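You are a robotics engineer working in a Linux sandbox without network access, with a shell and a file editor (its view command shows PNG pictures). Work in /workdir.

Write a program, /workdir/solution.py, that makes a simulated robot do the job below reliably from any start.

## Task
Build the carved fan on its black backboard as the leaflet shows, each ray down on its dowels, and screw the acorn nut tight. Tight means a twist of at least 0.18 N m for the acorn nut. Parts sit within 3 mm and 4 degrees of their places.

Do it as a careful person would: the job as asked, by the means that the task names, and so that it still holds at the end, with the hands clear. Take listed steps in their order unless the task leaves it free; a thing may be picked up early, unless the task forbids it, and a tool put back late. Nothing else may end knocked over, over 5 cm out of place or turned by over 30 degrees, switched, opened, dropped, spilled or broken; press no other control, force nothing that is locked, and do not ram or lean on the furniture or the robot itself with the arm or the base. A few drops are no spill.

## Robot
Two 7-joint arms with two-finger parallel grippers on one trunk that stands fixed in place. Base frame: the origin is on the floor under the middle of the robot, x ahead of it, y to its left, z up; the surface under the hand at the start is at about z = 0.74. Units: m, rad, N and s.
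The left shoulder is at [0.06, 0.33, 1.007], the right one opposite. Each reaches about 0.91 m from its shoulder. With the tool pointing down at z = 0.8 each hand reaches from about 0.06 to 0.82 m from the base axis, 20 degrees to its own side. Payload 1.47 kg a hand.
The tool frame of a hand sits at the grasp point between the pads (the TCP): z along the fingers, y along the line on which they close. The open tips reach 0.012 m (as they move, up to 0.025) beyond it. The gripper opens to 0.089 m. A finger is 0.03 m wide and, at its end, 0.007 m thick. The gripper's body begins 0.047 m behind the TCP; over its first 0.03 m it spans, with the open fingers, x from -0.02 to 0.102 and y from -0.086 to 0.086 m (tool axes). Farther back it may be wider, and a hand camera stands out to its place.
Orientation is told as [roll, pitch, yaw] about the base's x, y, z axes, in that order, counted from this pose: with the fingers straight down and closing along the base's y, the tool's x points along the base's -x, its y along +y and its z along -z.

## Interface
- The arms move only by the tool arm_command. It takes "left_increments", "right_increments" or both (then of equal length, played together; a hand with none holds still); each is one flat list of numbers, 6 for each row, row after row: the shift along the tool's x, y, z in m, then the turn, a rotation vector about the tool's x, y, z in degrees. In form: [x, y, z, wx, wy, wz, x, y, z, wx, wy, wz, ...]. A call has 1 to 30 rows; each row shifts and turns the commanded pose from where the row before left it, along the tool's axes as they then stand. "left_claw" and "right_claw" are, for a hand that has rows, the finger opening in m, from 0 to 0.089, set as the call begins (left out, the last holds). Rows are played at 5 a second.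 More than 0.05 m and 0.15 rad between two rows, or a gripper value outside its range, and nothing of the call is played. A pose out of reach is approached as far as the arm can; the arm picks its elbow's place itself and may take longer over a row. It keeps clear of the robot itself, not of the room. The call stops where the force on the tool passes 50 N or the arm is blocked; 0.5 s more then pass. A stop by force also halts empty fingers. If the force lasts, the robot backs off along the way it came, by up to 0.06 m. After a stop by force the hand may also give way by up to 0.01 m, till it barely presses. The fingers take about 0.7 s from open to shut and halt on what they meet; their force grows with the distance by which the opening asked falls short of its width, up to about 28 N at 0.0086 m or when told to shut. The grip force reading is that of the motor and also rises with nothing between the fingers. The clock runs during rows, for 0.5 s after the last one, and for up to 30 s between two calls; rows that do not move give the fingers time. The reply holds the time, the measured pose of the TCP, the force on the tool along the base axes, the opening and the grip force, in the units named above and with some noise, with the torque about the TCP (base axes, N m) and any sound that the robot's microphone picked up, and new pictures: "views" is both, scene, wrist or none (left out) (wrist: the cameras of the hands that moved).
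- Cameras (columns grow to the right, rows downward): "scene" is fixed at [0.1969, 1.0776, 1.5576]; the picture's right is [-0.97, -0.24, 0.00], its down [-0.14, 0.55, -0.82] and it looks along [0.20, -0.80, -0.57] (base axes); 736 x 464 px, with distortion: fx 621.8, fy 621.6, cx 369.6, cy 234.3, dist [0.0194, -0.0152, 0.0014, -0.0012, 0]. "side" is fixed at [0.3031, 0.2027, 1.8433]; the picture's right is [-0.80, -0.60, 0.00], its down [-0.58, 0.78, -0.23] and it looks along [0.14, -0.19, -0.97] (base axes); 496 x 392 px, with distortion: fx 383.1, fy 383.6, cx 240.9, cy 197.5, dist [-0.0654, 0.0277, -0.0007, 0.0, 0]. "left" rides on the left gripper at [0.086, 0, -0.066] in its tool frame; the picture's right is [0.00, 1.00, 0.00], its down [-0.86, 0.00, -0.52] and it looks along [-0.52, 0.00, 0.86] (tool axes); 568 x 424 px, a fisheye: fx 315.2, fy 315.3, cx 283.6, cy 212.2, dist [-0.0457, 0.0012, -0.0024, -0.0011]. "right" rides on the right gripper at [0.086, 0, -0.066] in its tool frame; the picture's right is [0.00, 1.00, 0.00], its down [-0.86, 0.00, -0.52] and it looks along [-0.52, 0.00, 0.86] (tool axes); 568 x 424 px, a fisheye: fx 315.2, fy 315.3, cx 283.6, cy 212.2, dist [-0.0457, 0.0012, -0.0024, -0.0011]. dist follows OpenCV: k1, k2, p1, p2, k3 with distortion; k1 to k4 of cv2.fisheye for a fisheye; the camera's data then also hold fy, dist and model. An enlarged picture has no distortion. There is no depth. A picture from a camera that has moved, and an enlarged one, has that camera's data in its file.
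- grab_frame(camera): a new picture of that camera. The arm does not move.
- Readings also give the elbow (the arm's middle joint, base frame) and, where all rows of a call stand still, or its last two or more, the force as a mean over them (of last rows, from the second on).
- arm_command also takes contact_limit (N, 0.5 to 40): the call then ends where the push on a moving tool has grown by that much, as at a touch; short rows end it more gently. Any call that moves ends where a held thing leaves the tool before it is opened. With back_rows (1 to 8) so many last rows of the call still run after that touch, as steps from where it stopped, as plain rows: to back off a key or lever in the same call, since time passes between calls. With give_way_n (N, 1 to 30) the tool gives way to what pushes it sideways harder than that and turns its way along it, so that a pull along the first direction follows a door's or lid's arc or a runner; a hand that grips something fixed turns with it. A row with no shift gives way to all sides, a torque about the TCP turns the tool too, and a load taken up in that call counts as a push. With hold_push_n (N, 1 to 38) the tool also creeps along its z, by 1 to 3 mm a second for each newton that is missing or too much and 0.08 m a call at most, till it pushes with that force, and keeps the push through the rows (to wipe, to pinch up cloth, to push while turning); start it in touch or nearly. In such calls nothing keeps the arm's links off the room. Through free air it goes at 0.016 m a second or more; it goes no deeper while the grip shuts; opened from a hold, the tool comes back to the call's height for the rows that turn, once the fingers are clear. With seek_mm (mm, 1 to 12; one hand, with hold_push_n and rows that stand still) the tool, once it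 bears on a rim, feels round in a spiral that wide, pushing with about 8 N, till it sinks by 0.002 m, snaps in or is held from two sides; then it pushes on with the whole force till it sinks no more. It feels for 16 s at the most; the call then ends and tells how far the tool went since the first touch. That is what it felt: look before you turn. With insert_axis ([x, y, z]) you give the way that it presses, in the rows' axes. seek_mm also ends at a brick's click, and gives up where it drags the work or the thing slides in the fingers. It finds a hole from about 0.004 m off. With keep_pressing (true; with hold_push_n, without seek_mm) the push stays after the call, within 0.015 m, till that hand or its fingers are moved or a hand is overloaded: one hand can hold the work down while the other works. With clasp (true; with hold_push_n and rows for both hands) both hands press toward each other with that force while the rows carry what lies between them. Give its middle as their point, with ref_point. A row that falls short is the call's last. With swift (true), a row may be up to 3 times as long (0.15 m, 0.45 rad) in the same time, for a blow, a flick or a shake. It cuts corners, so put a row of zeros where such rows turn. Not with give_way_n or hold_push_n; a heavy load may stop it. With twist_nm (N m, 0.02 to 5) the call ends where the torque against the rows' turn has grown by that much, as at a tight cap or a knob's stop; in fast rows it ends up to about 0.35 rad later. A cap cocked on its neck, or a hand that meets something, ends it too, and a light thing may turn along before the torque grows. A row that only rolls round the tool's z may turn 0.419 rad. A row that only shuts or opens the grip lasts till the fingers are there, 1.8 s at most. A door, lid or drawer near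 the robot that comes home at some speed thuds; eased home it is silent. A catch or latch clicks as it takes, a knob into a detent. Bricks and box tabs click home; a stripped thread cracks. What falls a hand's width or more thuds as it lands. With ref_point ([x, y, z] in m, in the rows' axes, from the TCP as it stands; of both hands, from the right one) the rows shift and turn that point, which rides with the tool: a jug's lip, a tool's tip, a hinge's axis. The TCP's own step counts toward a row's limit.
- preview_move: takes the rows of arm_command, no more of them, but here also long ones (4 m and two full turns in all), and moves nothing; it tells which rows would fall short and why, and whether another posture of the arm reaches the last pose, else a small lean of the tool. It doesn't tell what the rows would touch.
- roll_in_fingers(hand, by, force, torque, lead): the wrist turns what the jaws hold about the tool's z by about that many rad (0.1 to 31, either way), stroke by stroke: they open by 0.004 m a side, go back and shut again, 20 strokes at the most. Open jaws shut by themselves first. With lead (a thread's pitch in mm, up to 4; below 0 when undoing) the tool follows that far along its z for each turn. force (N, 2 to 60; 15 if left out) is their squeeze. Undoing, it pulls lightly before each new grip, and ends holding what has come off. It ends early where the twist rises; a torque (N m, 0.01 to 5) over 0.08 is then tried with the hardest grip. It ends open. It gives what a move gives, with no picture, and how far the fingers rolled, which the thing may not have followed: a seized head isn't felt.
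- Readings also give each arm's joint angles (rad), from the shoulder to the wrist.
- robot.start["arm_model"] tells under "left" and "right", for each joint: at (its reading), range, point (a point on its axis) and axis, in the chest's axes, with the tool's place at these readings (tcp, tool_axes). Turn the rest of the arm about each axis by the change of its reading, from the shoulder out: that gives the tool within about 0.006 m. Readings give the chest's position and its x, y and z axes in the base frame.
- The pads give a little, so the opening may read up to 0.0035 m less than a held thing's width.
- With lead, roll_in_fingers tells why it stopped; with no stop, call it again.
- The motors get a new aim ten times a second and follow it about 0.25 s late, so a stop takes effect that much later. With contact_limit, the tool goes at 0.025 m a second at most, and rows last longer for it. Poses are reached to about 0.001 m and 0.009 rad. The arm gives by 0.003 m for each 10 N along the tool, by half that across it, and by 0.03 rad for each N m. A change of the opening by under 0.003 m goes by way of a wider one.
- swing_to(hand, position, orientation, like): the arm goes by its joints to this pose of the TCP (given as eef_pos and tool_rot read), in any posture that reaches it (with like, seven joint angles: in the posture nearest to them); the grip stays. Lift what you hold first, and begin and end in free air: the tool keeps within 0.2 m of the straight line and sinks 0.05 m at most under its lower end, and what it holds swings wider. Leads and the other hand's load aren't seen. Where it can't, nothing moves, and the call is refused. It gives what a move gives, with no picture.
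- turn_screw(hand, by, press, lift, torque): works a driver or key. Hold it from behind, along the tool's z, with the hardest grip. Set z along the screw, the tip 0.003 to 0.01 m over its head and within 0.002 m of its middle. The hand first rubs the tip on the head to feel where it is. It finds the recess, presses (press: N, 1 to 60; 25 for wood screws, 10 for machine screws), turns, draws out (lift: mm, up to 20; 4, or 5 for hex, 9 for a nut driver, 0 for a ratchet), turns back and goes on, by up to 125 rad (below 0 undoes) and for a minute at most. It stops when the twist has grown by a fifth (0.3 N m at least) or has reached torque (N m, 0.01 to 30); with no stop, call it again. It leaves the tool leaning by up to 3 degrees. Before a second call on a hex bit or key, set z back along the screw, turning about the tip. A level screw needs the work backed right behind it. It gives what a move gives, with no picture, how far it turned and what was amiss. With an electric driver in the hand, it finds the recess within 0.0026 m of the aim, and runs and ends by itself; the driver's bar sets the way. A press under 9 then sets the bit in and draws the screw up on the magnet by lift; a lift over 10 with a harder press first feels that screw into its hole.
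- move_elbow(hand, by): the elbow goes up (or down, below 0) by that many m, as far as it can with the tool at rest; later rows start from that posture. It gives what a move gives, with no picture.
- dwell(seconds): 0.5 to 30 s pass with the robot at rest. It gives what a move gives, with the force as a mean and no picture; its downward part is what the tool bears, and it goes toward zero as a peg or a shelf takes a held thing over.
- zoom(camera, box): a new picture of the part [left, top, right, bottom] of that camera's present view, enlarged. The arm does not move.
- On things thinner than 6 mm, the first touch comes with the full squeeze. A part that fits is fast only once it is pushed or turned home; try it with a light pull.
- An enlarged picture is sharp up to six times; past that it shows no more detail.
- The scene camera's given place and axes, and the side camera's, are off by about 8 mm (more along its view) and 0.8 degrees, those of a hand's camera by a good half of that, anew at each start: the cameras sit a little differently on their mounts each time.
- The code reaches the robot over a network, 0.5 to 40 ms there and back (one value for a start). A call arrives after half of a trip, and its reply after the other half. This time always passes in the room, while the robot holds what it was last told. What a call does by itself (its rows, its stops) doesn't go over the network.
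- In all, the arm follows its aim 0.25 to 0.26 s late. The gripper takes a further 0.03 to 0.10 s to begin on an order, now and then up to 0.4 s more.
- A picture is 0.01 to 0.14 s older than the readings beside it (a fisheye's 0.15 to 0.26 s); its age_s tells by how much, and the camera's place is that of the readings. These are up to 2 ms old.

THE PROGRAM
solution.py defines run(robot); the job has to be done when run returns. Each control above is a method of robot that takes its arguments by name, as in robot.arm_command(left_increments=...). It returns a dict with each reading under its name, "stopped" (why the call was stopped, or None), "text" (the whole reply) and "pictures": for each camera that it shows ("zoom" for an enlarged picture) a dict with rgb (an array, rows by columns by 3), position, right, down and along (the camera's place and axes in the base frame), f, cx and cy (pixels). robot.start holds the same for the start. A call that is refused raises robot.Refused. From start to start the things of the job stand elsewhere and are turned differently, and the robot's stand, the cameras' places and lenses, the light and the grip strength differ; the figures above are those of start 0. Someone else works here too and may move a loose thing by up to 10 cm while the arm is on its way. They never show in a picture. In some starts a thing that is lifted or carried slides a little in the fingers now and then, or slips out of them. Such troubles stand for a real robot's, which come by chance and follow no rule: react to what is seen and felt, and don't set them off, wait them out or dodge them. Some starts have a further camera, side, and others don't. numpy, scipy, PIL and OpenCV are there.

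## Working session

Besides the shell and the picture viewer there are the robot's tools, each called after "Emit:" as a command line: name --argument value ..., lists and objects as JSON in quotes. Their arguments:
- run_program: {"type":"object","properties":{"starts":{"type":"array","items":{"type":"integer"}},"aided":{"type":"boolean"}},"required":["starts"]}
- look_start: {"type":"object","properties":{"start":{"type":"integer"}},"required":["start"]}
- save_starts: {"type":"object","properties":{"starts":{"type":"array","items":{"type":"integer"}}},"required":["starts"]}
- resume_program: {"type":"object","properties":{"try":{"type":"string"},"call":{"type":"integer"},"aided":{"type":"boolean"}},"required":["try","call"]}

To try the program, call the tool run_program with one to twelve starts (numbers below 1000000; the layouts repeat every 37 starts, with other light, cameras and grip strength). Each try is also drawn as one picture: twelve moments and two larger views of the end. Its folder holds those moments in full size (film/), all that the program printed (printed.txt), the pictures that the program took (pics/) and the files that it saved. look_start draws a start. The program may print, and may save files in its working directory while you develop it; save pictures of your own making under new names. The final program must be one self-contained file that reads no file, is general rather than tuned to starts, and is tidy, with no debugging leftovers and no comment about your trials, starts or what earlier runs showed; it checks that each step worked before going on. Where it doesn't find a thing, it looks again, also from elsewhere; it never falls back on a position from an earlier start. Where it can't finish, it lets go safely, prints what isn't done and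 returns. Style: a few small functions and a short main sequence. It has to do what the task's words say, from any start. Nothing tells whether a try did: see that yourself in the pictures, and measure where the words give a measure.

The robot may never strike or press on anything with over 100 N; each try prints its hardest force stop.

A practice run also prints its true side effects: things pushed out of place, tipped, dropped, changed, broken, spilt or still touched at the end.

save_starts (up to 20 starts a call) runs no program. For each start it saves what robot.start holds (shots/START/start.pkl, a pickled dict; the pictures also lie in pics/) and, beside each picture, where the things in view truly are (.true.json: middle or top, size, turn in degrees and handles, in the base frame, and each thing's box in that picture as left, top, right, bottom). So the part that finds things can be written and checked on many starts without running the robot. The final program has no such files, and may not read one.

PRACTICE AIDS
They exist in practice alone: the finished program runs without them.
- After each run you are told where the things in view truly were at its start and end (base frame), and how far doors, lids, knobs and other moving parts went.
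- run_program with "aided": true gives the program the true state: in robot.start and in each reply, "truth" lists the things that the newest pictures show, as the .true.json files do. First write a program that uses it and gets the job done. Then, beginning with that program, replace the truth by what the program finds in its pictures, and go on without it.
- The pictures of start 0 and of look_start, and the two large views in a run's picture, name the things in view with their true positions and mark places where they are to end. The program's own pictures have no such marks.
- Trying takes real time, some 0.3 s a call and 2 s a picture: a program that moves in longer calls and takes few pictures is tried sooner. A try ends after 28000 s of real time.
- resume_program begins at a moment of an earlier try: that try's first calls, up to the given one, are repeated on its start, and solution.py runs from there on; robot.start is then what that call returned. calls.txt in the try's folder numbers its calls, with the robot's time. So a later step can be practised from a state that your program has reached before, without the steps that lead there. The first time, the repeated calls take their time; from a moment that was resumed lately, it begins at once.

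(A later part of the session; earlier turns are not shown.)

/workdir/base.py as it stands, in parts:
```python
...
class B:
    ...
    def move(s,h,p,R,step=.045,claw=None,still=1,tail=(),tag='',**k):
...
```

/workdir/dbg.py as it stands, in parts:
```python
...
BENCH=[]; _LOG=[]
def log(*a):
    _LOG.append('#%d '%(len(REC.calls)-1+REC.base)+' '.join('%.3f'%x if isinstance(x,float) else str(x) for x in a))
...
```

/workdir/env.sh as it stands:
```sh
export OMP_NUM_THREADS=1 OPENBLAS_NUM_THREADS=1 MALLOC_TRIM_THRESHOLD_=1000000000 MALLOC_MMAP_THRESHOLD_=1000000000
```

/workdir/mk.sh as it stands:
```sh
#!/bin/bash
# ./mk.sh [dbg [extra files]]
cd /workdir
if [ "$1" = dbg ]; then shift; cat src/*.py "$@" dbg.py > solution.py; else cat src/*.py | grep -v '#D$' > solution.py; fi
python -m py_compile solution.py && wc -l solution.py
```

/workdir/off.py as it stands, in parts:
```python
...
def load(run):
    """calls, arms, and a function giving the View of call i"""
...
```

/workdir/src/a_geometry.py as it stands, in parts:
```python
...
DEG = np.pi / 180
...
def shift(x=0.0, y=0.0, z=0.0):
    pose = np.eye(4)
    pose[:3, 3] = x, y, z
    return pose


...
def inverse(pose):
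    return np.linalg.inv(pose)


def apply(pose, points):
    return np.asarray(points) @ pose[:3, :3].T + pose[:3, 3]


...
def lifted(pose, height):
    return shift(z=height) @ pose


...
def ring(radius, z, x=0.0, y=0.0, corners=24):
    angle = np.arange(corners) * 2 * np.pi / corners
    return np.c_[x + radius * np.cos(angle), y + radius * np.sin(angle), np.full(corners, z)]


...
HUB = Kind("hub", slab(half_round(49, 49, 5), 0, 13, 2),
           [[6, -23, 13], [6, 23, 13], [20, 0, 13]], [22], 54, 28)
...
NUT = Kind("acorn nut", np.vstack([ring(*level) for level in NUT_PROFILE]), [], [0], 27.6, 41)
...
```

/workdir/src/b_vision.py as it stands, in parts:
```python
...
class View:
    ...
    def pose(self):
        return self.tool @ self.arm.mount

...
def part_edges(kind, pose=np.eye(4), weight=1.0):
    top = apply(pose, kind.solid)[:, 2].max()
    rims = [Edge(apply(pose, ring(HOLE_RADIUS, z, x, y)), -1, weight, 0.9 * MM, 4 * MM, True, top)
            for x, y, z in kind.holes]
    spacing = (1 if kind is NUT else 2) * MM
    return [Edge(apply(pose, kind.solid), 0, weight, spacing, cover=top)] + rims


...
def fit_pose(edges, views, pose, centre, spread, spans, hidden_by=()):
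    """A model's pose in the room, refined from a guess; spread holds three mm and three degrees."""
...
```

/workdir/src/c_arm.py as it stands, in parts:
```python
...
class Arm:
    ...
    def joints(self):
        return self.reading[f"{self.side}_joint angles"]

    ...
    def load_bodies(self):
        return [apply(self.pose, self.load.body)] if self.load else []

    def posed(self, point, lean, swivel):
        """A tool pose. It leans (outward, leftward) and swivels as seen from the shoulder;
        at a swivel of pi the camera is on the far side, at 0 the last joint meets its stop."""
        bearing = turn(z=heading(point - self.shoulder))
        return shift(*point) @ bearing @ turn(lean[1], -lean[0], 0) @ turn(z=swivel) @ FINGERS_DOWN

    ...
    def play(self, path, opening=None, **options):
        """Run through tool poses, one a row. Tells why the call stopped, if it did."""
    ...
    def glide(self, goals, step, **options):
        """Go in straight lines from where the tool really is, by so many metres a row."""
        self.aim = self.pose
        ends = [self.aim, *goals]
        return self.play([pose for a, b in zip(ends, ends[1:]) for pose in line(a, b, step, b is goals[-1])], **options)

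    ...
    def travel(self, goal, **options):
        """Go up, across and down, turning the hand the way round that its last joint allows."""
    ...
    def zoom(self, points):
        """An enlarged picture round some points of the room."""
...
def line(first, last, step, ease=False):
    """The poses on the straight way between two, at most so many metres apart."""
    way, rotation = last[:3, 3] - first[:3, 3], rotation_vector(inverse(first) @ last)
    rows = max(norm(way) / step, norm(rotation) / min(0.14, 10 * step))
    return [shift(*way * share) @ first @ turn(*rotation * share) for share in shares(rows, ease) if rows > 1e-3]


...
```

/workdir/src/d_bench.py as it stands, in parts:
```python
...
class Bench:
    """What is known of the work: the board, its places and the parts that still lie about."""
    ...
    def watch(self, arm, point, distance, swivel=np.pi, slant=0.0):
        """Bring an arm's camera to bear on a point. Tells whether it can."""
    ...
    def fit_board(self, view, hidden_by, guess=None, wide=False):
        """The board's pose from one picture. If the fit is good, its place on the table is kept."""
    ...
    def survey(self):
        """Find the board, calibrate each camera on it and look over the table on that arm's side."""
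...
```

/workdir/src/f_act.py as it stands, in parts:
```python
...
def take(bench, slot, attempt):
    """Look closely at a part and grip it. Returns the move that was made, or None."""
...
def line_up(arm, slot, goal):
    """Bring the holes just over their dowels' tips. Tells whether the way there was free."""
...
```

```bash
cd /workdir
cat runs/014_start9/log.txt | cut -c1-170 | sed -n '1,45p;95,175p'
```

```text
#3  * swing_to right None {'t': 16.8}
#13 calibrated right 5 [ 1.5 -1.2  9.6  8.7 -0.8  2.6  8.2  0.6 -0.  -0.2] 0.950 2743
#25 calibrated left 5 [ 0.5  3.1 -0.1  7.3 -1.6  8.2 -0.5  0.9 -0.8  1.2] 0.954 2892
#38  * swing_to right None {'t': 94.8}
#46 survey: missing [] 15
#46 take shortest walnut ray 78 left [733.3 189.4 754.8] cost 0.3 
#51   fit 0.96 1.00 [732.6 188.6 755.1] tilt 1
#53   down [-1.1 -1.3  2. ] 
#54   grip 28.3 pitch 10  cost 0.3 open 40 
#56   sight part 0.99 1.00 [ 1.3 -0.3  2.7  0.3  3.7  0.2]
#56         board 0.96 46 [ 0.3 -0.2 -0.1  0.   0.   0. ]
#56    fouling -5.2 strain 0.09
#57    aim 0.36
#58   lowered [ 0.7 -0.2  0.4] [ 0.1  0.  -0.1] [-0.8, -0.1, 0.0] [-0.01, 0.03, 0.02]
#62   inspect 1.00 1.00 board 0.95 372 [ 0.1 -0.5 -0.1  0.1 -0.6  0.1] [-0.2  0.2 -0.3  0.1  0.  -0. ]
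#62 take shortest walnut ray -78 left [732.7 127.8 755. ] cost 0.7 
#66   fit 0.92 1.00 [732.7 127.5 754.9] tilt 2
#68   down [1. 1. 0.] 
#69   grip 28.5 pitch 35  cost 0.7 open 40 
#71   sight part 0.98 0.88 [-0.4 -0.  -1.7  0.3  1.7 -0.5]
#71         board 0.97 35 [-0.1 -0.2  0.1 -0.   0.  -0. ]
#71    fouling -1.1 strain 0.00
#72    aim 1.12
#73    aim 0.40
#74   lowered [ 0.7 -0.1  0.8] [-0.  -0.1  0.1] [-0.3, -1.1, 4.1] [0.04, 0.06, 0.02]
#78   inspect 1.00 1.00 board 1.00 256 [ 0.1  0.5 -0.1  0.1  0.3  0.2] [ 0.   0.2 -0.1  0.1  0.1  0. ]
#78 take short walnut ray 52 left [758.9 285.7 751.1] cost 0.8 
#82   fit 0.99 1.00 [754.6 283.1 754.4] tilt 2
#84   down [-0.7 -0.6  1.4] 
#85   grip 28.5 pitch 25  cost 0.8 open 40 
#87   sight part 1.00 1.00 [ 0.3 -0.8  0.2 -0.8  1.   0.6]
#87         board 0.98 89 [ 0.1 -0.2 -0.1 -0.   0.1 -0.1]
#87    fouling -1.9 strain 0.23
#88    aim 0.87
#89   lowered [-0.   0.3  0.5] [ 0.2 -0.2  0. ] [0.4, -0.6, 1.4] [0.03, 0.02, -0.06]
#93   inspect 0.99 1.00 board 0.92 434 [ 0.2 -0.3 -0.1  0.2  0.2  0. ] [-0.1  0.2 -0.1  0.1  0.1  0. ]
#93 take short walnut ray -52 right [552.4  58.9 753. ] cost 0.0 
#98   fit 1.00 1.00 [552.3  58.3 752.3] tilt 5
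#100   down [0.6 1.1 1.1] 
#101   grip 28.3 pitch -0  cost 0.0 open 40 
#103   sight part 1.00 1.00 [-0.5  0.1  1.3  0.2 -0.2  0.3]
#103         board 0.82 129 [ 0.4 -0.9  1.   0.   0.1 -0. ]
#103    fouling -4.2 strain 0.00
#104    aim 0.55
#105   lowered [-0.1  0.2  0. ] [-0.1 -0.1 -0. ] [0.6, -0.1, 1.3] [0.02, 0.01, 0.01]
#192   lowered [0.4 0.1 0.2] [ 0.1 -0.1  0.1] [-0.1, -0.6, 0.3] [-0.01, -0.01, 0.04]
#196   inspect 0.99 1.00 board 0.82 587 [-0.   0.5 -0.8  0.   0.2  0.1] [ 0.1 -0.2  0.3 -0.1  0.1 -0. ]
#196 take short lime ray 65 left [534.6 -98.5 745.9] cost 1.1 
#200   fit 0.97 1.00 [534.2 -98.1 746.4] tilt 1
#202   down [0.3 0.5 1.2] 
#203   grip 34.5 pitch -0  cost 0.0 open 46 
#204  * STOP stopped in row 9 (left hand): the held thing left the tool; the commanded pose is now the measured one
#204   LOST [544.8 -83.1 838.9] 0.000
#205 take short lime ray 65 right [ 698.5 -337.7  751.7] cost 0.2 
#210   fit 1.00 1.00 [ 696.4 -337.5  756.1] tilt 0
#212   down [-1.   0.3 -0. ] 
#213   grip 34.1 pitch 10  cost 0.2 open 46 
#215   sight part 1.00 1.00 [-0.5  0.8  0.5  0.2 -0.1  0.3]
#215         board 0.93 99 [ 1.  -0.8  0.5  0.   0.1 -0.2]
#215    fouling -3.1 strain 0.00
#216    aim 1.01
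#217    aim 1.70
#218    aim 1.72
#220   lowered [ 0.2 -0.6  1.4] [0.  0.  0.2] [0.2, 1.2, 0.8] [-0.02, -0.04, 0.01]
#224   inspect 1.00 1.00 board 0.88 677 [ 0.1 -0.1  0.4  0.1 -0.2  0.6] [-0.3 -0.2  0.3 -0.1  0.2  0.1]
#227   search short lime ray [0.7 0.  0.7] [('short lime ray', array([ 542. , -119.2,  748.4]), np.float64(1.73))]
#227 take short lime ray -65 right [ 542.  -119.2  748.4] cost 0.0 
#232   fit 0.99 1.00 [ 540.8 -120.9  746.8] tilt 0
#234   down [1.3 0.8 0.6] 
#235   grip 34.4 pitch -0  cost 0.0 open 46 
#236  * STOP stopped in row 8 (right hand): the held thing left the tool; the commanded pose is now the measured one
#236   LOST [ 601.3 -137.5  840.2] 0.000
#239   search short lime ray [ 0.6 -0.1  0.7] [('short lime ray', array([ 545.3, -129.8,  746.3]), np.float64(1.96))]
#239 take short lime ray -65 right [ 545.3 -129.8  746.3] cost 0.5 
#243   fit 0.99 1.00 [ 545.8 -130.   746.5] tilt 1
#245   down [-1.9  0.2  0.5] 
#246   grip 34.4 pitch -0  cost 0.0 open 46 
#248   sight part 0.98 1.00 [ 0.5 -0.1 -0.5 -0.2  0.6  0.9]
#248         board 0.87 165 [ 0.3 -0.   0.9  0.1  0.1  0. ]
#248    fouling -2.1 strain 0.00
#249    aim 1.08
#250    aim 1.28
#251    aim 0.40
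#252   lowered [-0.4 -0.5  0.6] [ 0.4 -0.3  0.1] [-0.3, 0.2, 0.3] [0.0, 0.0, 0.03]
#256   inspect 1.00 1.00 board 0.83 575 [ 0.6 -0.5  0.2  0.6 -0.4  0.4] [-0.   0.4  1.1  0.1  0.1 -0. ]
#256 take middle cherry ray 39 right [ 562.8 -277.3  753.2] cost 0.3 
#260   fit 0.98 1.00 [ 562.9 -276.3  756.1] tilt 3
#262   down [-0.3 -1.4 -1. ] 
#263   grip 34.7 pitch 15  cost 0.3 open 46 
#265   sight part 1.00 1.00 [ 0.2  0.3 -1.4 -1.7  0.6  0.7]
#265         board 0.83 148 [-0.2  0.2  0.9  0.1 -0.   0.1]
#265    fouling -1.1 strain 0.00
#266    aim 1.08
#267    aim 1.02
#268    aim 0.39
#269   lowered [0.2 0.4 0.7] [ 0.2 -0.1 -0.2] [-1.1, -0.4, 4.6] [0.03, 0.02, 0.01]
#273   inspect 1.00 1.00 board 0.88 726 [0.3 0.1 0.2 0.3 0.4 0.5] [ 0.2 -0.3  1.  -0.2  0.2 -0.1]
#273 take middle cherry ray -39 right [ 563.4 -339.   755.6] cost 0.1 
#277   fit 1.00 1.00 [ 563.5 -338.6  756.2] tilt 3
#279   down [ 0.1 -0.5 -0.1] 
#280   grip 34.9 pitch -0  cost 0.1 open 46 
#282   sight part 1.00 1.00 [ 0.3  0.3 -0.1  1.6  0.2  0.5]
#282         board 0.83 222 [ 0.4 -0.2  1.8 -0.1 -0.1 -0. ]
#282    fouling -3.1 strain 0.00
#283    aim 0.09
#284   lowered [-0.1 -0.8 -0.2] [ 0.2 -0.  -0. ] [0.2, -1.1, 1.3] [-0.01, 0.0, -0.04]
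#288   inspect 1.00 1.00 board 0.75 581 [ 0.6 -0.3 -0.1  0.6 -0.3 -0.1] [-0.2 -0.2  1.4  0.  -0.2 -0. ]
#288 take long lime ray 13 right [ 571.  -400.4  755.9] cost 0.3 
#292   fit 1.00 1.00 [ 571.1 -400.3  756.2] tilt 0
#294   down [0.1 0.2 0.6] 
#295   grip 34.8 pitch 15  cost 0.3 open 46 
#297   sight part 1.00 1.00 [ 0.   0.9 -0.1 -0.1  0.6 -0.4]
#297         board 0.74 156 [-0.1  0.4  1.5 -0.  -0.1  0.2]
#297    fouling -3.5 strain 0.00
#298    aim 0.51
#299   lowered [ 0.7 -0.8  0.1] [ 0.3 -0.2  0.2] [-0.9, 0.3, 1.0] [0.02, 0.02, 0.0]
#303   inspect 1.00 1.00 board 0.83 663 [ 0.3 -0.7 -0.3  0.3 -0.6 -0.3] [ 0.1  0.2  1.4 -0.3 -0.2  0. ]
#303 take long lime ray -13 right [ 569.7 -494.3  756.1] cost 2.0 
#307   fit 0.99 1.00 [ 570.1 -494.4  756.3] tilt 0
#309   down [-0.8  0.5 -0.6] 
#310   grip 34.6 pitch 10  cost 2.0 open 55 
#312   sight part 0.97 1.00 [-0.7 -0.1 -1.1 -0.5 -0.3  0.9]
#312         board 0.72 196 [-0.  -0.3  1.1 -0.1 -0.  -0.2]
#312    fouling -2.1 strain 0.00
#313    aim 1.47
#314    aim 0.44
```

View /workdir/runs/014_start9/film.png

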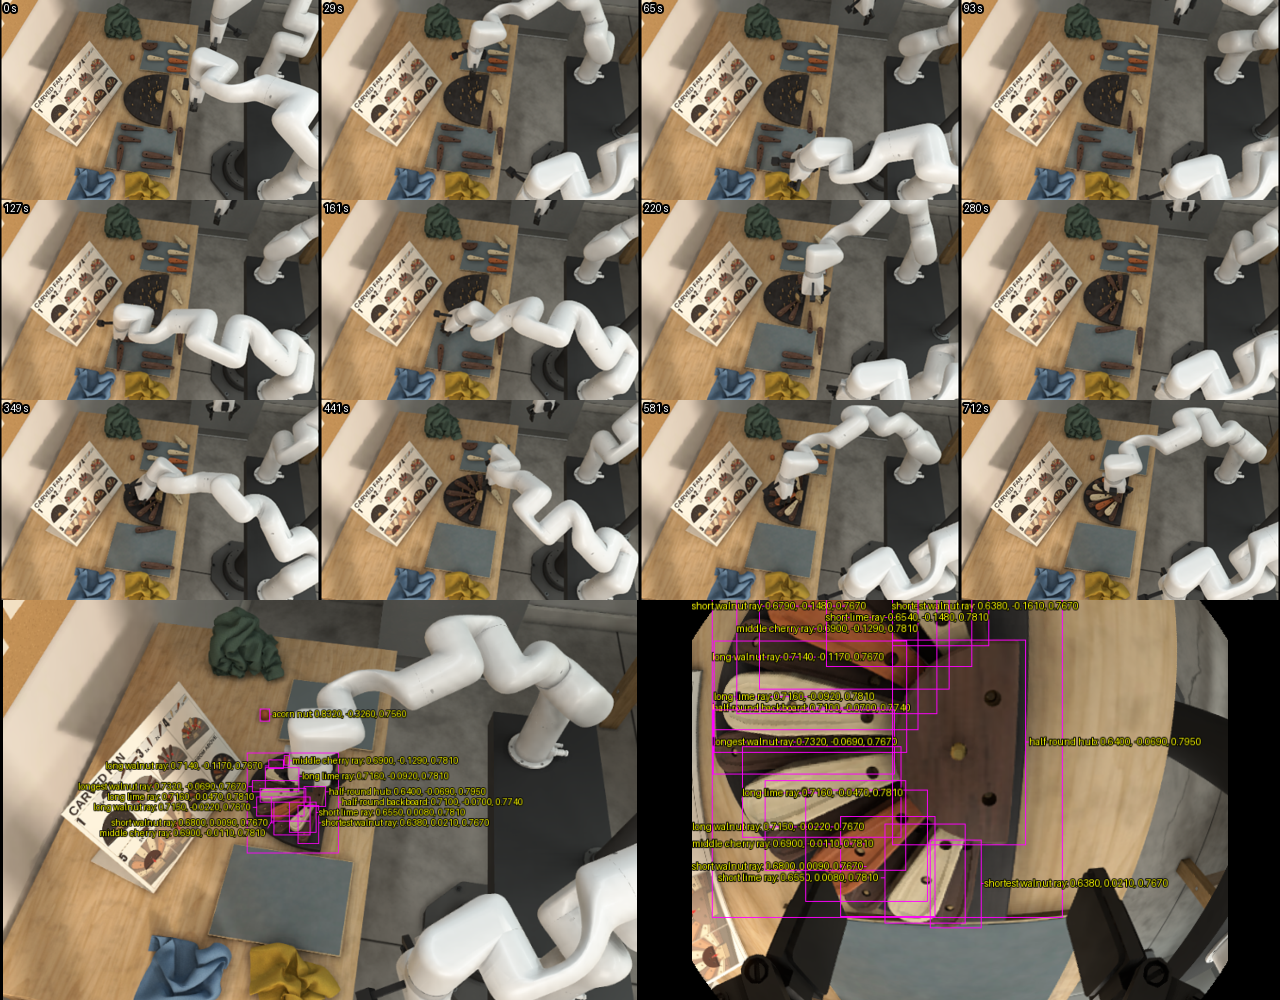

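```bash
cd /workdir; cat > rep.py <<'E'
"""python rep.py 014 [starts]: anomalies of each try"""
import sys,glob,re
for d in sorted(glob.glob(f'/workdir/runs/{sys.argv[1]}_start*')):
    if len(sys.argv)>2 and d.split('start')[1] not in sys.argv[2:]: continue
    L=open(d+'/log.txt').read().split('\n'); print('==',d.split('/')[-1],'takes',sum(' take ' in l for l in L),'sights',sum('sight part' in l for l in L),'swings',sum('swing_to' in l for l in L),'|',open(d+'/printed.txt').read().strip().replace('\n',' | ')[:300])
    cur=''
    for l in L:
        n=[float(x) for x in re.findall(r'-?\d+\.?\d*',l.split(' ',1)[1] if ' ' in l else '')]; show=False
        if ' take ' in l: cur=l; show='STAGE' in l
        elif 'calibrated' in l: show=n[-2]<.85
        elif 'survey' in l: show='[]' not in l or n[-1]!=15
        elif '  fit ' in l: show=n[0]<.8 or n[1]<.85
        elif '  down ' in l: show='touched' in l or max(map(abs,n))>3
        elif '  grip ' in l: show='STAGE' in l or min(abs(n[0]-w) for w in (28.4,34.5,54.3,27.3))>1.2
        elif 'sight part' in l: show=n[0]<.85 or n[1]<.8 or max(map(abs,n[2:5]))>4 or max(map(abs,n[5:]))>5
        elif '   board ' in l: show=n[0]<.62 or n[1]<33 or max(map(abs,n[2:]))>2.5
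        elif 'fouling' in l: show=n[0]>.5
        elif ' aim ' in l: show=n[0]>2.5
        elif 'lowered' in l: show=n[2]>1.5
        elif 'inspect' in l and 'nut' not in l: show=n[0]<.8 or n[2]<.6 or max(map(abs,n[4:-6]))>1.6 or max(map(abs,n[-6:]))>2.5
        elif 'swing_to' in l or not l: show=False
        else: show=True
        if show:
            if cur and cur!=l: print('  ',' '.join(cur.split()[:12])[:90])
            cur=''; print('     ',re.sub(' +',' ',l).replace('; the commanded pose is now the measured one','')[:190])
E
python rep.py 014
```

```text
== 014_start0 takes 17 sights 16 swings 2 | real 1067 cpu 88
   #42 take shortest walnut ray 78 left [583.3 317.5 754.6] cost 0.0
      #49 grip 0.1 pitch -0 cost 0.0 open 40 
   #50 take shortest walnut ray 78 left [582.9 317. 755.6] cost 0.0
      #53 not there / no move True
   #120 take long walnut ray 26 left [437.5 288.8 755.2] cost 0.0
      #130 aim 2.80
   #137 take long walnut ray -26 left [437.5 350.1 755.6] cost 0.0
      #146 fouling 24.2 strain 0.00
      #148 put down [684.1 115.7 746.6] 0.028
   #181 take short lime ray 65 right [ 604.6 -214.6 754.6] cost
      #193 lowered [0.5 1.4 2.5] [ 0.1 -0.2 0.1] [0.6, -0.1, 0.1] [-0.01, 0.0, 0.01]
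      #194 lowered [0.3 1. 2.2] [ 0.3 -0.4 0.1] [-1.3, -2.6, 8.8] [-0.04, 0.03, -0.02]
   #214 take middle cherry ray 39 left [ 365.9 -117.2 752.1] cost
      #224 fouling 0.6 strain 0.00
   #230 take middle cherry ray -39 right [ 479.4 -319.5 750.5] cost
      #242 lowered [ 0.7 0.5 11.1] [ 0.2 -0. -0.2] [0.2, -0.7, -0.1] [-0.06, -0.01, 0.0]
== 014_start24 takes 17 sights 15 swings 4 | real 1052 cpu 91
   #61 take shortest walnut ray -78 left [583.9 278. 755.7] cost 0.0
      #70 board 0.59 74 [ 1.3 -0.1 -0.6 -0. -0.1 -0.7]
   #76 take short walnut ray 52 left [641.7 407.7 755.1] cost 0.6
      #92 inspect 1.00 1.00 board 1.00 78 [ 0.5 -0.1 -2.7 0.6 0.2 -0.4] [-0.1 0.2 0.2 0. 0.1 0. ]
   #138 take longest walnut ray 0.000 left [444.7 461.3 755.7] cost 0.0
      #148 * STOP stopped in row 7 (left hand): the held thing left the tool
      #148 LOST [452.4 433.6 839.5] 0.000
      #151 search longest walnut ray [0.5 0.4 0.7] [('longest walnut ray', array([445.2, 454.3, 755. ]), np.float64(1.89))]
   #151 take longest walnut ray 0.000 left [445.2 454.3 755. ] cost
      #162 lowered [ 0.9 -0.1 9.8] [-0. -0.2 0.3] [-1.2, 0.1, 0.9] [0.0, 0.02, 0.0]
   #232 take long lime ray 13 right [ 427.4 -285.8 751.9] cost
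      #241 * STOP stopped in row 7 (right hand): the held thing left the tool
      #241 LOST [ 436.8 -261.8 841.3] 0.000
      #242 take long lime ray 13 right [ 430.3 -397.7 744.1] cost 3.6 STAGE
      #251 grip 34.4 pitch 0 flip cost 3.0 open 46 STAGE
      #253 put down [ 491.8 -155.9 756.6] 0.034
== 014_start8 takes 14 sights 18 swings 4 | real 1045 cpu 85
   #62 take shortest walnut ray -78 left [633.1 177. 755.8] cost 0.0
      #73 lowered [-0.5 -0.9 10.3] [ 0.1 0. -0.4] [-0.2, 0.8, -0.2] [0.0, 0.01, -0.04]
      #78 lowered [ 0.2 -0.6 10.4] [-0.1 -0. -0.2] [0.0, 0.9, -0.7] [0.04, -0.01, 0.02]
   #118 take long walnut ray 26 left [488.1 300. 755.5] cost 0.0
      #131 lowered [ 0.4 -0.2 9.9] [0.1 0.1 0.1] [-0.3, -0.2, -0.7] [-0.01, -0.04, -0.03]
   #266 take hub 0.000 right [ 555.6 -525.5 745.2] cost 0.6
      #279 lowered [ 0.2 -0.3 7. ] [-0. 0.2 -0. ] [-0.3, 1.8, 0.7] [0.07, -0.02, -0.01]
== 014_start9 takes 20 sights 14 swings 4 | real 1150 cpu 114
   #109 take long walnut ray 26 left [587.2 250.3 755.6] cost 0.8
      #118 * STOP stopped in row 14 (left hand): the held thing left the tool
      #118 LOST [710.2 -15.4 832. ] 0.000
   #119 take long walnut ray 26 left [489.6 150.1 745.5] cost 0.8
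      #128 down [ 0.9 -1.8 6.8] touched
   #128 take long walnut ray 26 left [489.1 149.8 746.4] cost 0.8
      #135 down [0.7 0.3 7.1] touched
   #135 take long walnut ray 26 left [489.1 149.7 746.1] cost 0.8
      #142 down [0.5 0.3 6.9] touched
   #142 take long walnut ray 26 left [489.3 149.9 746.1] cost 0.8
      #149 down [-0.6 -0.8 6. ] touched
      #153 sight part 1.00 1.00 [-4.2 -0.3 5.4 0. 4.2 0.2]
      #164 search long walnut ray [ 0.7 -0. 0.7] [('long walnut ray', array([648. , 119.8, 753.3]), np.float64(1.62))]
   #196 take short lime ray 65 left [534.6 -98.5 745.9] cost 1.1
      #204 * STOP stopped in row 9 (left hand): the held thing left the tool
      #204 LOST [544.8 -83.1 838.9] 0.000
   #205 take short lime ray 65 right [ 698.5 -337.7 751.7] cost
      #227 search short lime ray [0.7 0. 0.7] [('short lime ray', array([ 542. , -119.2, 748.4]), np.float64(1.73))]
   #227 take short lime ray -65 right [ 542. -119.2 748.4] cost
      #236 * STOP stopped in row 8 (right hand): the held thing left the tool
      #236 LOST [ 601.3 -137.5 840.2] 0.000
      #239 search short lime ray [ 0.6 -0.1 0.7] [('short lime ray', array([ 545.3, -129.8, 746.3]), np.float64(1.96))]
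   #319 take hub 0.000 right [ 748.9 -425.4 754.2] cost 0.5
      #334 inspect 0.97 0.96 board 0.87 239 [ 0.3 0.1 1.5 0.6 0.1 1.7 0.5 -0. 1.5] [-0.4 0.1 -0.5 0.1 -0.2 0.4]
```

```bash
cd /workdir; cat > x_nut.py <<'E'

def run(robot):
    bench=Bench(robot); BENCH.append(bench); bench.survey()
    slot=bench.slots[-1]; move=take(bench,slot,0); arm=move.arm
    def rep(tag):
        r=arm.reading; s=arm.side
        log(tag,'nut z',(apply(inverse(bench.board@slot.pose),(arm.pose@held)[:3,3]))*1000,'F',r[f'{s}_wrist_force'],r[f'{s}_wrist_torque'],'w %.1f'%(arm.opening*1000),'t',r['t'],'j7',arm.joints[6],r['stopped'],[l for l in r['text'].split('\n') if not l.startswith(('left_','right_','chest','t:','stopped'))])
    place=bench.board@slot.pose
    upright=arm.posed(place[:3,3],(0,0),np.pi)
    hover=lifted(shift(*(place[:3,3]-(upright@arm.load.pose)[:3,3]))@upright,0.02)
    arm.travel(hover)
    view=arm.zoom(np.vstack([*arm.load_bodies(),apply(bench.board@bench.slots[-2].pose,HUB.solid)]))
    part=fit_pose(part_edges(NUT,arm.load.pose),[view],arm.pose,np.array([0,0,.018]),(5,1.5,1,1,1,.1),(4,2.5,1.5,1,.6))
    log(part.outline,part.count,part.change*1000)
    arm.load.pose=inverse(arm.pose)@part.pose@arm.load.pose; held=arm.load.pose
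    board=bench.fit_board(view,arm.load_bodies()); log(board.outline,board.count,board.change*1000)
    place=board.pose@slot.pose
    goal=shift(*(place[:3,3]-(upright@arm.load.pose)[:3,3]))@upright
    line_up(arm,slot,goal); rep('over')
    arm.play(line(arm.aim,lifted(arm.aim,-0.011),0.001),contact_limit=3); rep('touch')
    arm.play([lifted(arm.aim,-0.001)]*3); rep('press')
    for by in (3,6.3,31,31):
        arm.reading=robot.roll_in_fingers(hand=arm.side,by=by,lead=1.0,torque=0.25); arm.aim=arm.pose; rep('roll')
        arm.zoom(apply(place,ring(.05,.01)))
    arm.glide([lifted(arm.pose,.06)],.01,opening=.06); arm.load=None
    bench.watch(arm,place[:3,3],0.17,np.pi,60*DEG); arm.zoom(apply(place,ring(.05,.01)))
E
. env.sh; python mkresume.py 014_start8 288 && ./mk.sh dbg resume.py x_nut.py; tail -2 runs/014_start8/calls.txt
```

```text
1342 solution.py
287 590.5 s arm_command
288 591.0 s zoom
```

Emit:
resume_program --try "014_start8" --call 288

```text
start 8: the program ran to its end; ended at 772 s after 24 calls; force stops 0; side effects: none; picture: runs/015_start8/film.png
truly, at the start (base frame, m): half-round backboard middle [0.61, -0.02, 0.774], turned -90.0 degrees; shortest walnut ray middle [0.633, 0.177, 0.756], turned 0.0 degrees; short walnut ray middle [0.64, 0.299, 0.756], turned 0.0 degrees; long walnut ray middle [0.487, 0.238, 0.756], turned 0.0 degrees; longest walnut ray middle [0.494, 0.36, 0.756], turned 0.0 degrees; long walnut ray middle [0.487, 0.299, 0.756], turned 0.0 degrees; short walnut ray middle [0.444, 0.136, 0.754], turned 95.0 degrees; shortest walnut ray middle [0.633, 0.238, 0.756], turned 0.0 degrees; short lime ray middle [0.643, -0.29, 0.756], turned 13.0 degrees; middle cherry ray middle [0.429, -0.032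, 0.747], turned 122.0 degrees; long lime ray middle [0.478, -0.403, 0.756], turned 0.0 degrees; long lime ray middle [0.478, -0.341, 0.756], turned 0.0 degrees; middle cherry ray middle [0.471, -0.279, 0.756], turned 0.0 degrees; short lime ray middle [0.604, -0.217, 0.756], turned 0.0 degrees; half-round hub middle [0.555, -0.527, 0.746], turned -40.0 degrees; acorn nut middle [0.629, -0.372, 0.765], turned 89.0 degrees
truly, at the end (base frame, m): half-round backboard middle [0.609, -0.02, 0.774], turned -90.0 degrees; shortest walnut ray middle [0.538, -0.111, 0.767], turned -78.0 degrees; short walnut ray middle [0.58, 0.059, 0.767], turned 52.0 degrees; long walnut ray middle [0.613, -0.066, 0.767], turned -26.0 degrees; longest walnut ray middle [0.631, -0.02, 0.767], turned 0.0 degrees; long walnut ray middle [0.613, 0.026, 0.767], turned 26.0 degrees; short walnut ray middle [0.58, -0.101, 0.777], turned -52.0 degrees; shortest walnut ray middle [0.537, 0.071, 0.767], turned 78.0 degrees; short lime ray middle [0.643, -0.285, 0.756], turned 18.0 degrees; middle cherry ray middle [0.59, 0.038, 0.781], turned 39.0 degrees; long lime ray middle [0.478, -0.403, 0.756], turned 0.0 degrees; long lime ray middle [0.478, -0.341, 0.756], turned 0.0 degrees; middle cherry ray middle [0.471, -0.279, 0.756], turned 0.0 degrees; short lime ray middle [0.604, -0.219, 0.756], turned -1.0 degrees; half-round hub middle [0.54, -0.02, 0.794], turned -90.0 degrees; acorn nut middle [0.537, -0.02, 0.817], turned -177.0 degrees
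real 398 cpu 4
```

```bash
cd /workdir; cat runs/015_start8/log.txt
```

```text
#288 take acorn nut 0.000 right [ 629.1 -370.1  763.3] cost 0.0 
#293   fit 1.00 1.00 [ 629.1 -371.   765. ] tilt 3
#295   down [-0.4 -0.4 -0. ] 
#296   grip 27.6 pitch -0  cost 0.0 open 42 
#298 0.971 68 [ 1.3 -0.3 -0.3  2.   6.5  0. ]
#298 0.271 92 [ -0.5  -1.    0.4  -0.1  -0.7 -12.6]
#299    aim 0.64
#299 over nut z [ 0.1  0.  10.7] F [-0.8, 0.2, 0.3] [-0.02, 0.01, 0.01] w 27.6 t 609.600 j7 -0.002 None ["right joints allow a turn about the tool's z of: [3.665, -3.665]"]
#300 touch nut z [0.2 0.4 6. ] F [0.3, -0.7, -0.8] [0.06, 0.02, 0.0] w 27.6 t 611.400 j7 -0.002 stopped in row 7 (right hand): the force on the tool changed by as much as was asked; the commanded pose now lies on the row's line, as far along as the tool got ["right joints allow a turn about the tool's z of: [3.665, -3.665]"]
#301 press nut z [0.2 0.4 6. ] F [-1.0, -1.1, 2.4] [0.03, 0.02, 0.0] w 27.6 t 612.500 j7 -0.002 None ["right joints allow a turn about the tool's z of: [3.665, -3.665]"]
#302  * roll_in_fingers {'hand': 'right', 'by': 3, 'lead': 1.0, 'torque': 0.25} None {'t': 620.5, 'fingers rolled': 3.002, 'strokes': 2}
#302 roll nut z [-0.2 -2.3  4.8] F [-0.4, 0.0, -1.1] [-0.02, -0.01, 0.0] w 41.2 t 620.500 j7 2.829 None ['fingers rolled: 3.002', 'strokes: 2']
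#304  * roll_in_fingers {'hand': 'right', 'by': 6.3, 'lead': 1.0, 'torque': 0.25} None {'t': 648.8, 'fingers rolled': 6.301, 'strokes': 3}
#304 roll nut z [-1.3 -2.2  4. ] F [-0.2, 0.2, 0.5] [0.0, 0.05, -0.01] w 41.2 t 648.800 j7 2.834 None ['fingers rolled: 6.301', 'strokes: 3']
#306  * roll_in_fingers {'hand': 'right', 'by': 31, 'lead': 1.0, 'torque': 0.25} None {'t': 708.8, 'fingers rolled': 15.882, 'strokes': 6}
#306 roll nut z [-2.1 -1.9  3.2] F [0.0, -0.3, 0.5] [-0.02, 0.0, -0.03] w 41.2 t 708.800 j7 3.040 None ['fingers rolled: 15.882', 'strokes: 6']
#308  * roll_in_fingers {'hand': 'right', 'by': 31, 'lead': 1.0, 'torque': 0.25} the twist at the wrist rose to the torque asked for {'t': 765.4, 'fingers rolled': 11.449, 'strokes': 6}
#308 roll nut z [ 0.7 -2.1  1.8] F [-0.3, 1.1, -0.8] [-0.02, 0.06, -0.01] w 40.8 t 765.400 j7 1.278 the twist at the wrist rose to the torque asked for ['fingers rolled: 11.449', 'strokes: 6']
```

```bash
cd /workdir && ls && wc -l src/*.py && cat mk.sh && cat x_nut.py
```

```text
__pycache__
base.py
cal5.pkl
dbg.py
env.sh
g1.py
g2.py
g3.py
g4.py
g5.py
g6.py
mk.sh
mkresume.py
off.py
pics
rep.py
resume.py
runs
shots
solution.py
src
start0
t_b2.py
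t_b3.py
t_board.py
t_bundle.py
t_cal.py
t_det.py
t_part.py
t_plan.py
t_shape.py
t_x.py
tab.py
tab2.py
v
vis0.py
x_ins.py
x_lag.py
x_nut.py
x_shape.py
x_survey.py
x_sw.py
  176 src/a_geometry.py
  271 src/b_vision.py
  112 src/b_vision2.py
  191 src/c_arm.py
  168 src/d_bench.py
  152 src/e_plan.py
  186 src/f_act.py
 1256 total
#!/bin/bash
# ./mk.sh [dbg [extra files]]
cd /workdir
if [ "$1" = dbg ]; then shift; cat src/*.py "$@" dbg.py > solution.py; else cat src/*.py | grep -v '#D$' > solution.py; fi
python -m py_compile solution.py && wc -l solution.py

def run(robot):
    bench=Bench(robot); BENCH.append(bench); bench.survey()
    slot=bench.slots[-1]; move=take(bench,slot,0); arm=move.arm
    def rep(tag):
        r=arm.reading; s=arm.side
        log(tag,'nut z',(apply(inverse(bench.board@slot.pose),(arm.pose@held)[:3,3]))*1000,'F',r[f'{s}_wrist_force'],r[f'{s}_wrist_torque'],'w %.1f'%(arm.opening*1000),'t',r['t'],'j7',arm.joints[6],r['stopped'],[l for l in r['text'].split('\n') if not l.startswith(('left_','right_','chest','t:','stopped'))])
    place=bench.board@slot.pose
    upright=arm.posed(place[:3,3],(0,0),np.pi)
    hover=lifted(shift(*(place[:3,3]-(upright@arm.load.pose)[:3,3]))@upright,0.02)
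    arm.travel(hover)
    view=arm.zoom(np.vstack([*arm.load_bodies(),apply(bench.board@bench.slots[-2].pose,HUB.solid)]))
    part=fit_pose(part_edges(NUT,arm.load.pose),[view],arm.pose,np.array([0,0,.018]),(5,1.5,1,1,1,.1),(4,2.5,1.5,1,.6))
    log(part.outline,part.count,part.change*1000)
    arm.load.pose=inverse(arm.pose)@part.pose@arm.load.pose; held=arm.load.pose
    board=bench.fit_board(view,arm.load_bodies()); log(board.outline,board.count,board.change*1000)
    place=board.pose@slot.pose
    goal=shift(*(place[:3,3]-(upright@arm.load.pose)[:3,3]))@upright
    line_up(arm,slot,goal); rep('over')
    arm.play(line(arm.aim,lifted(arm.aim,-0.011),0.001),contact_limit=3); rep('touch')
    arm.play([lifted(arm.aim,-0.001)]*3); rep('press')
    for by in (3,6.3,31,31):
        arm.reading=robot.roll_in_fingers(hand=arm.side,by=by,lead=1.0,torque=0.25); arm.aim=arm.pose; rep('roll')
        arm.zoom(apply(place,ring(.05,.01)))
    arm.glide([lifted(arm.pose,.06)],.01,opening=.06); arm.load=None
    bench.watch(arm,place[:3,3],0.17,np.pi,60*DEG); arm.zoom(apply(place,ring(.05,.01)))
```

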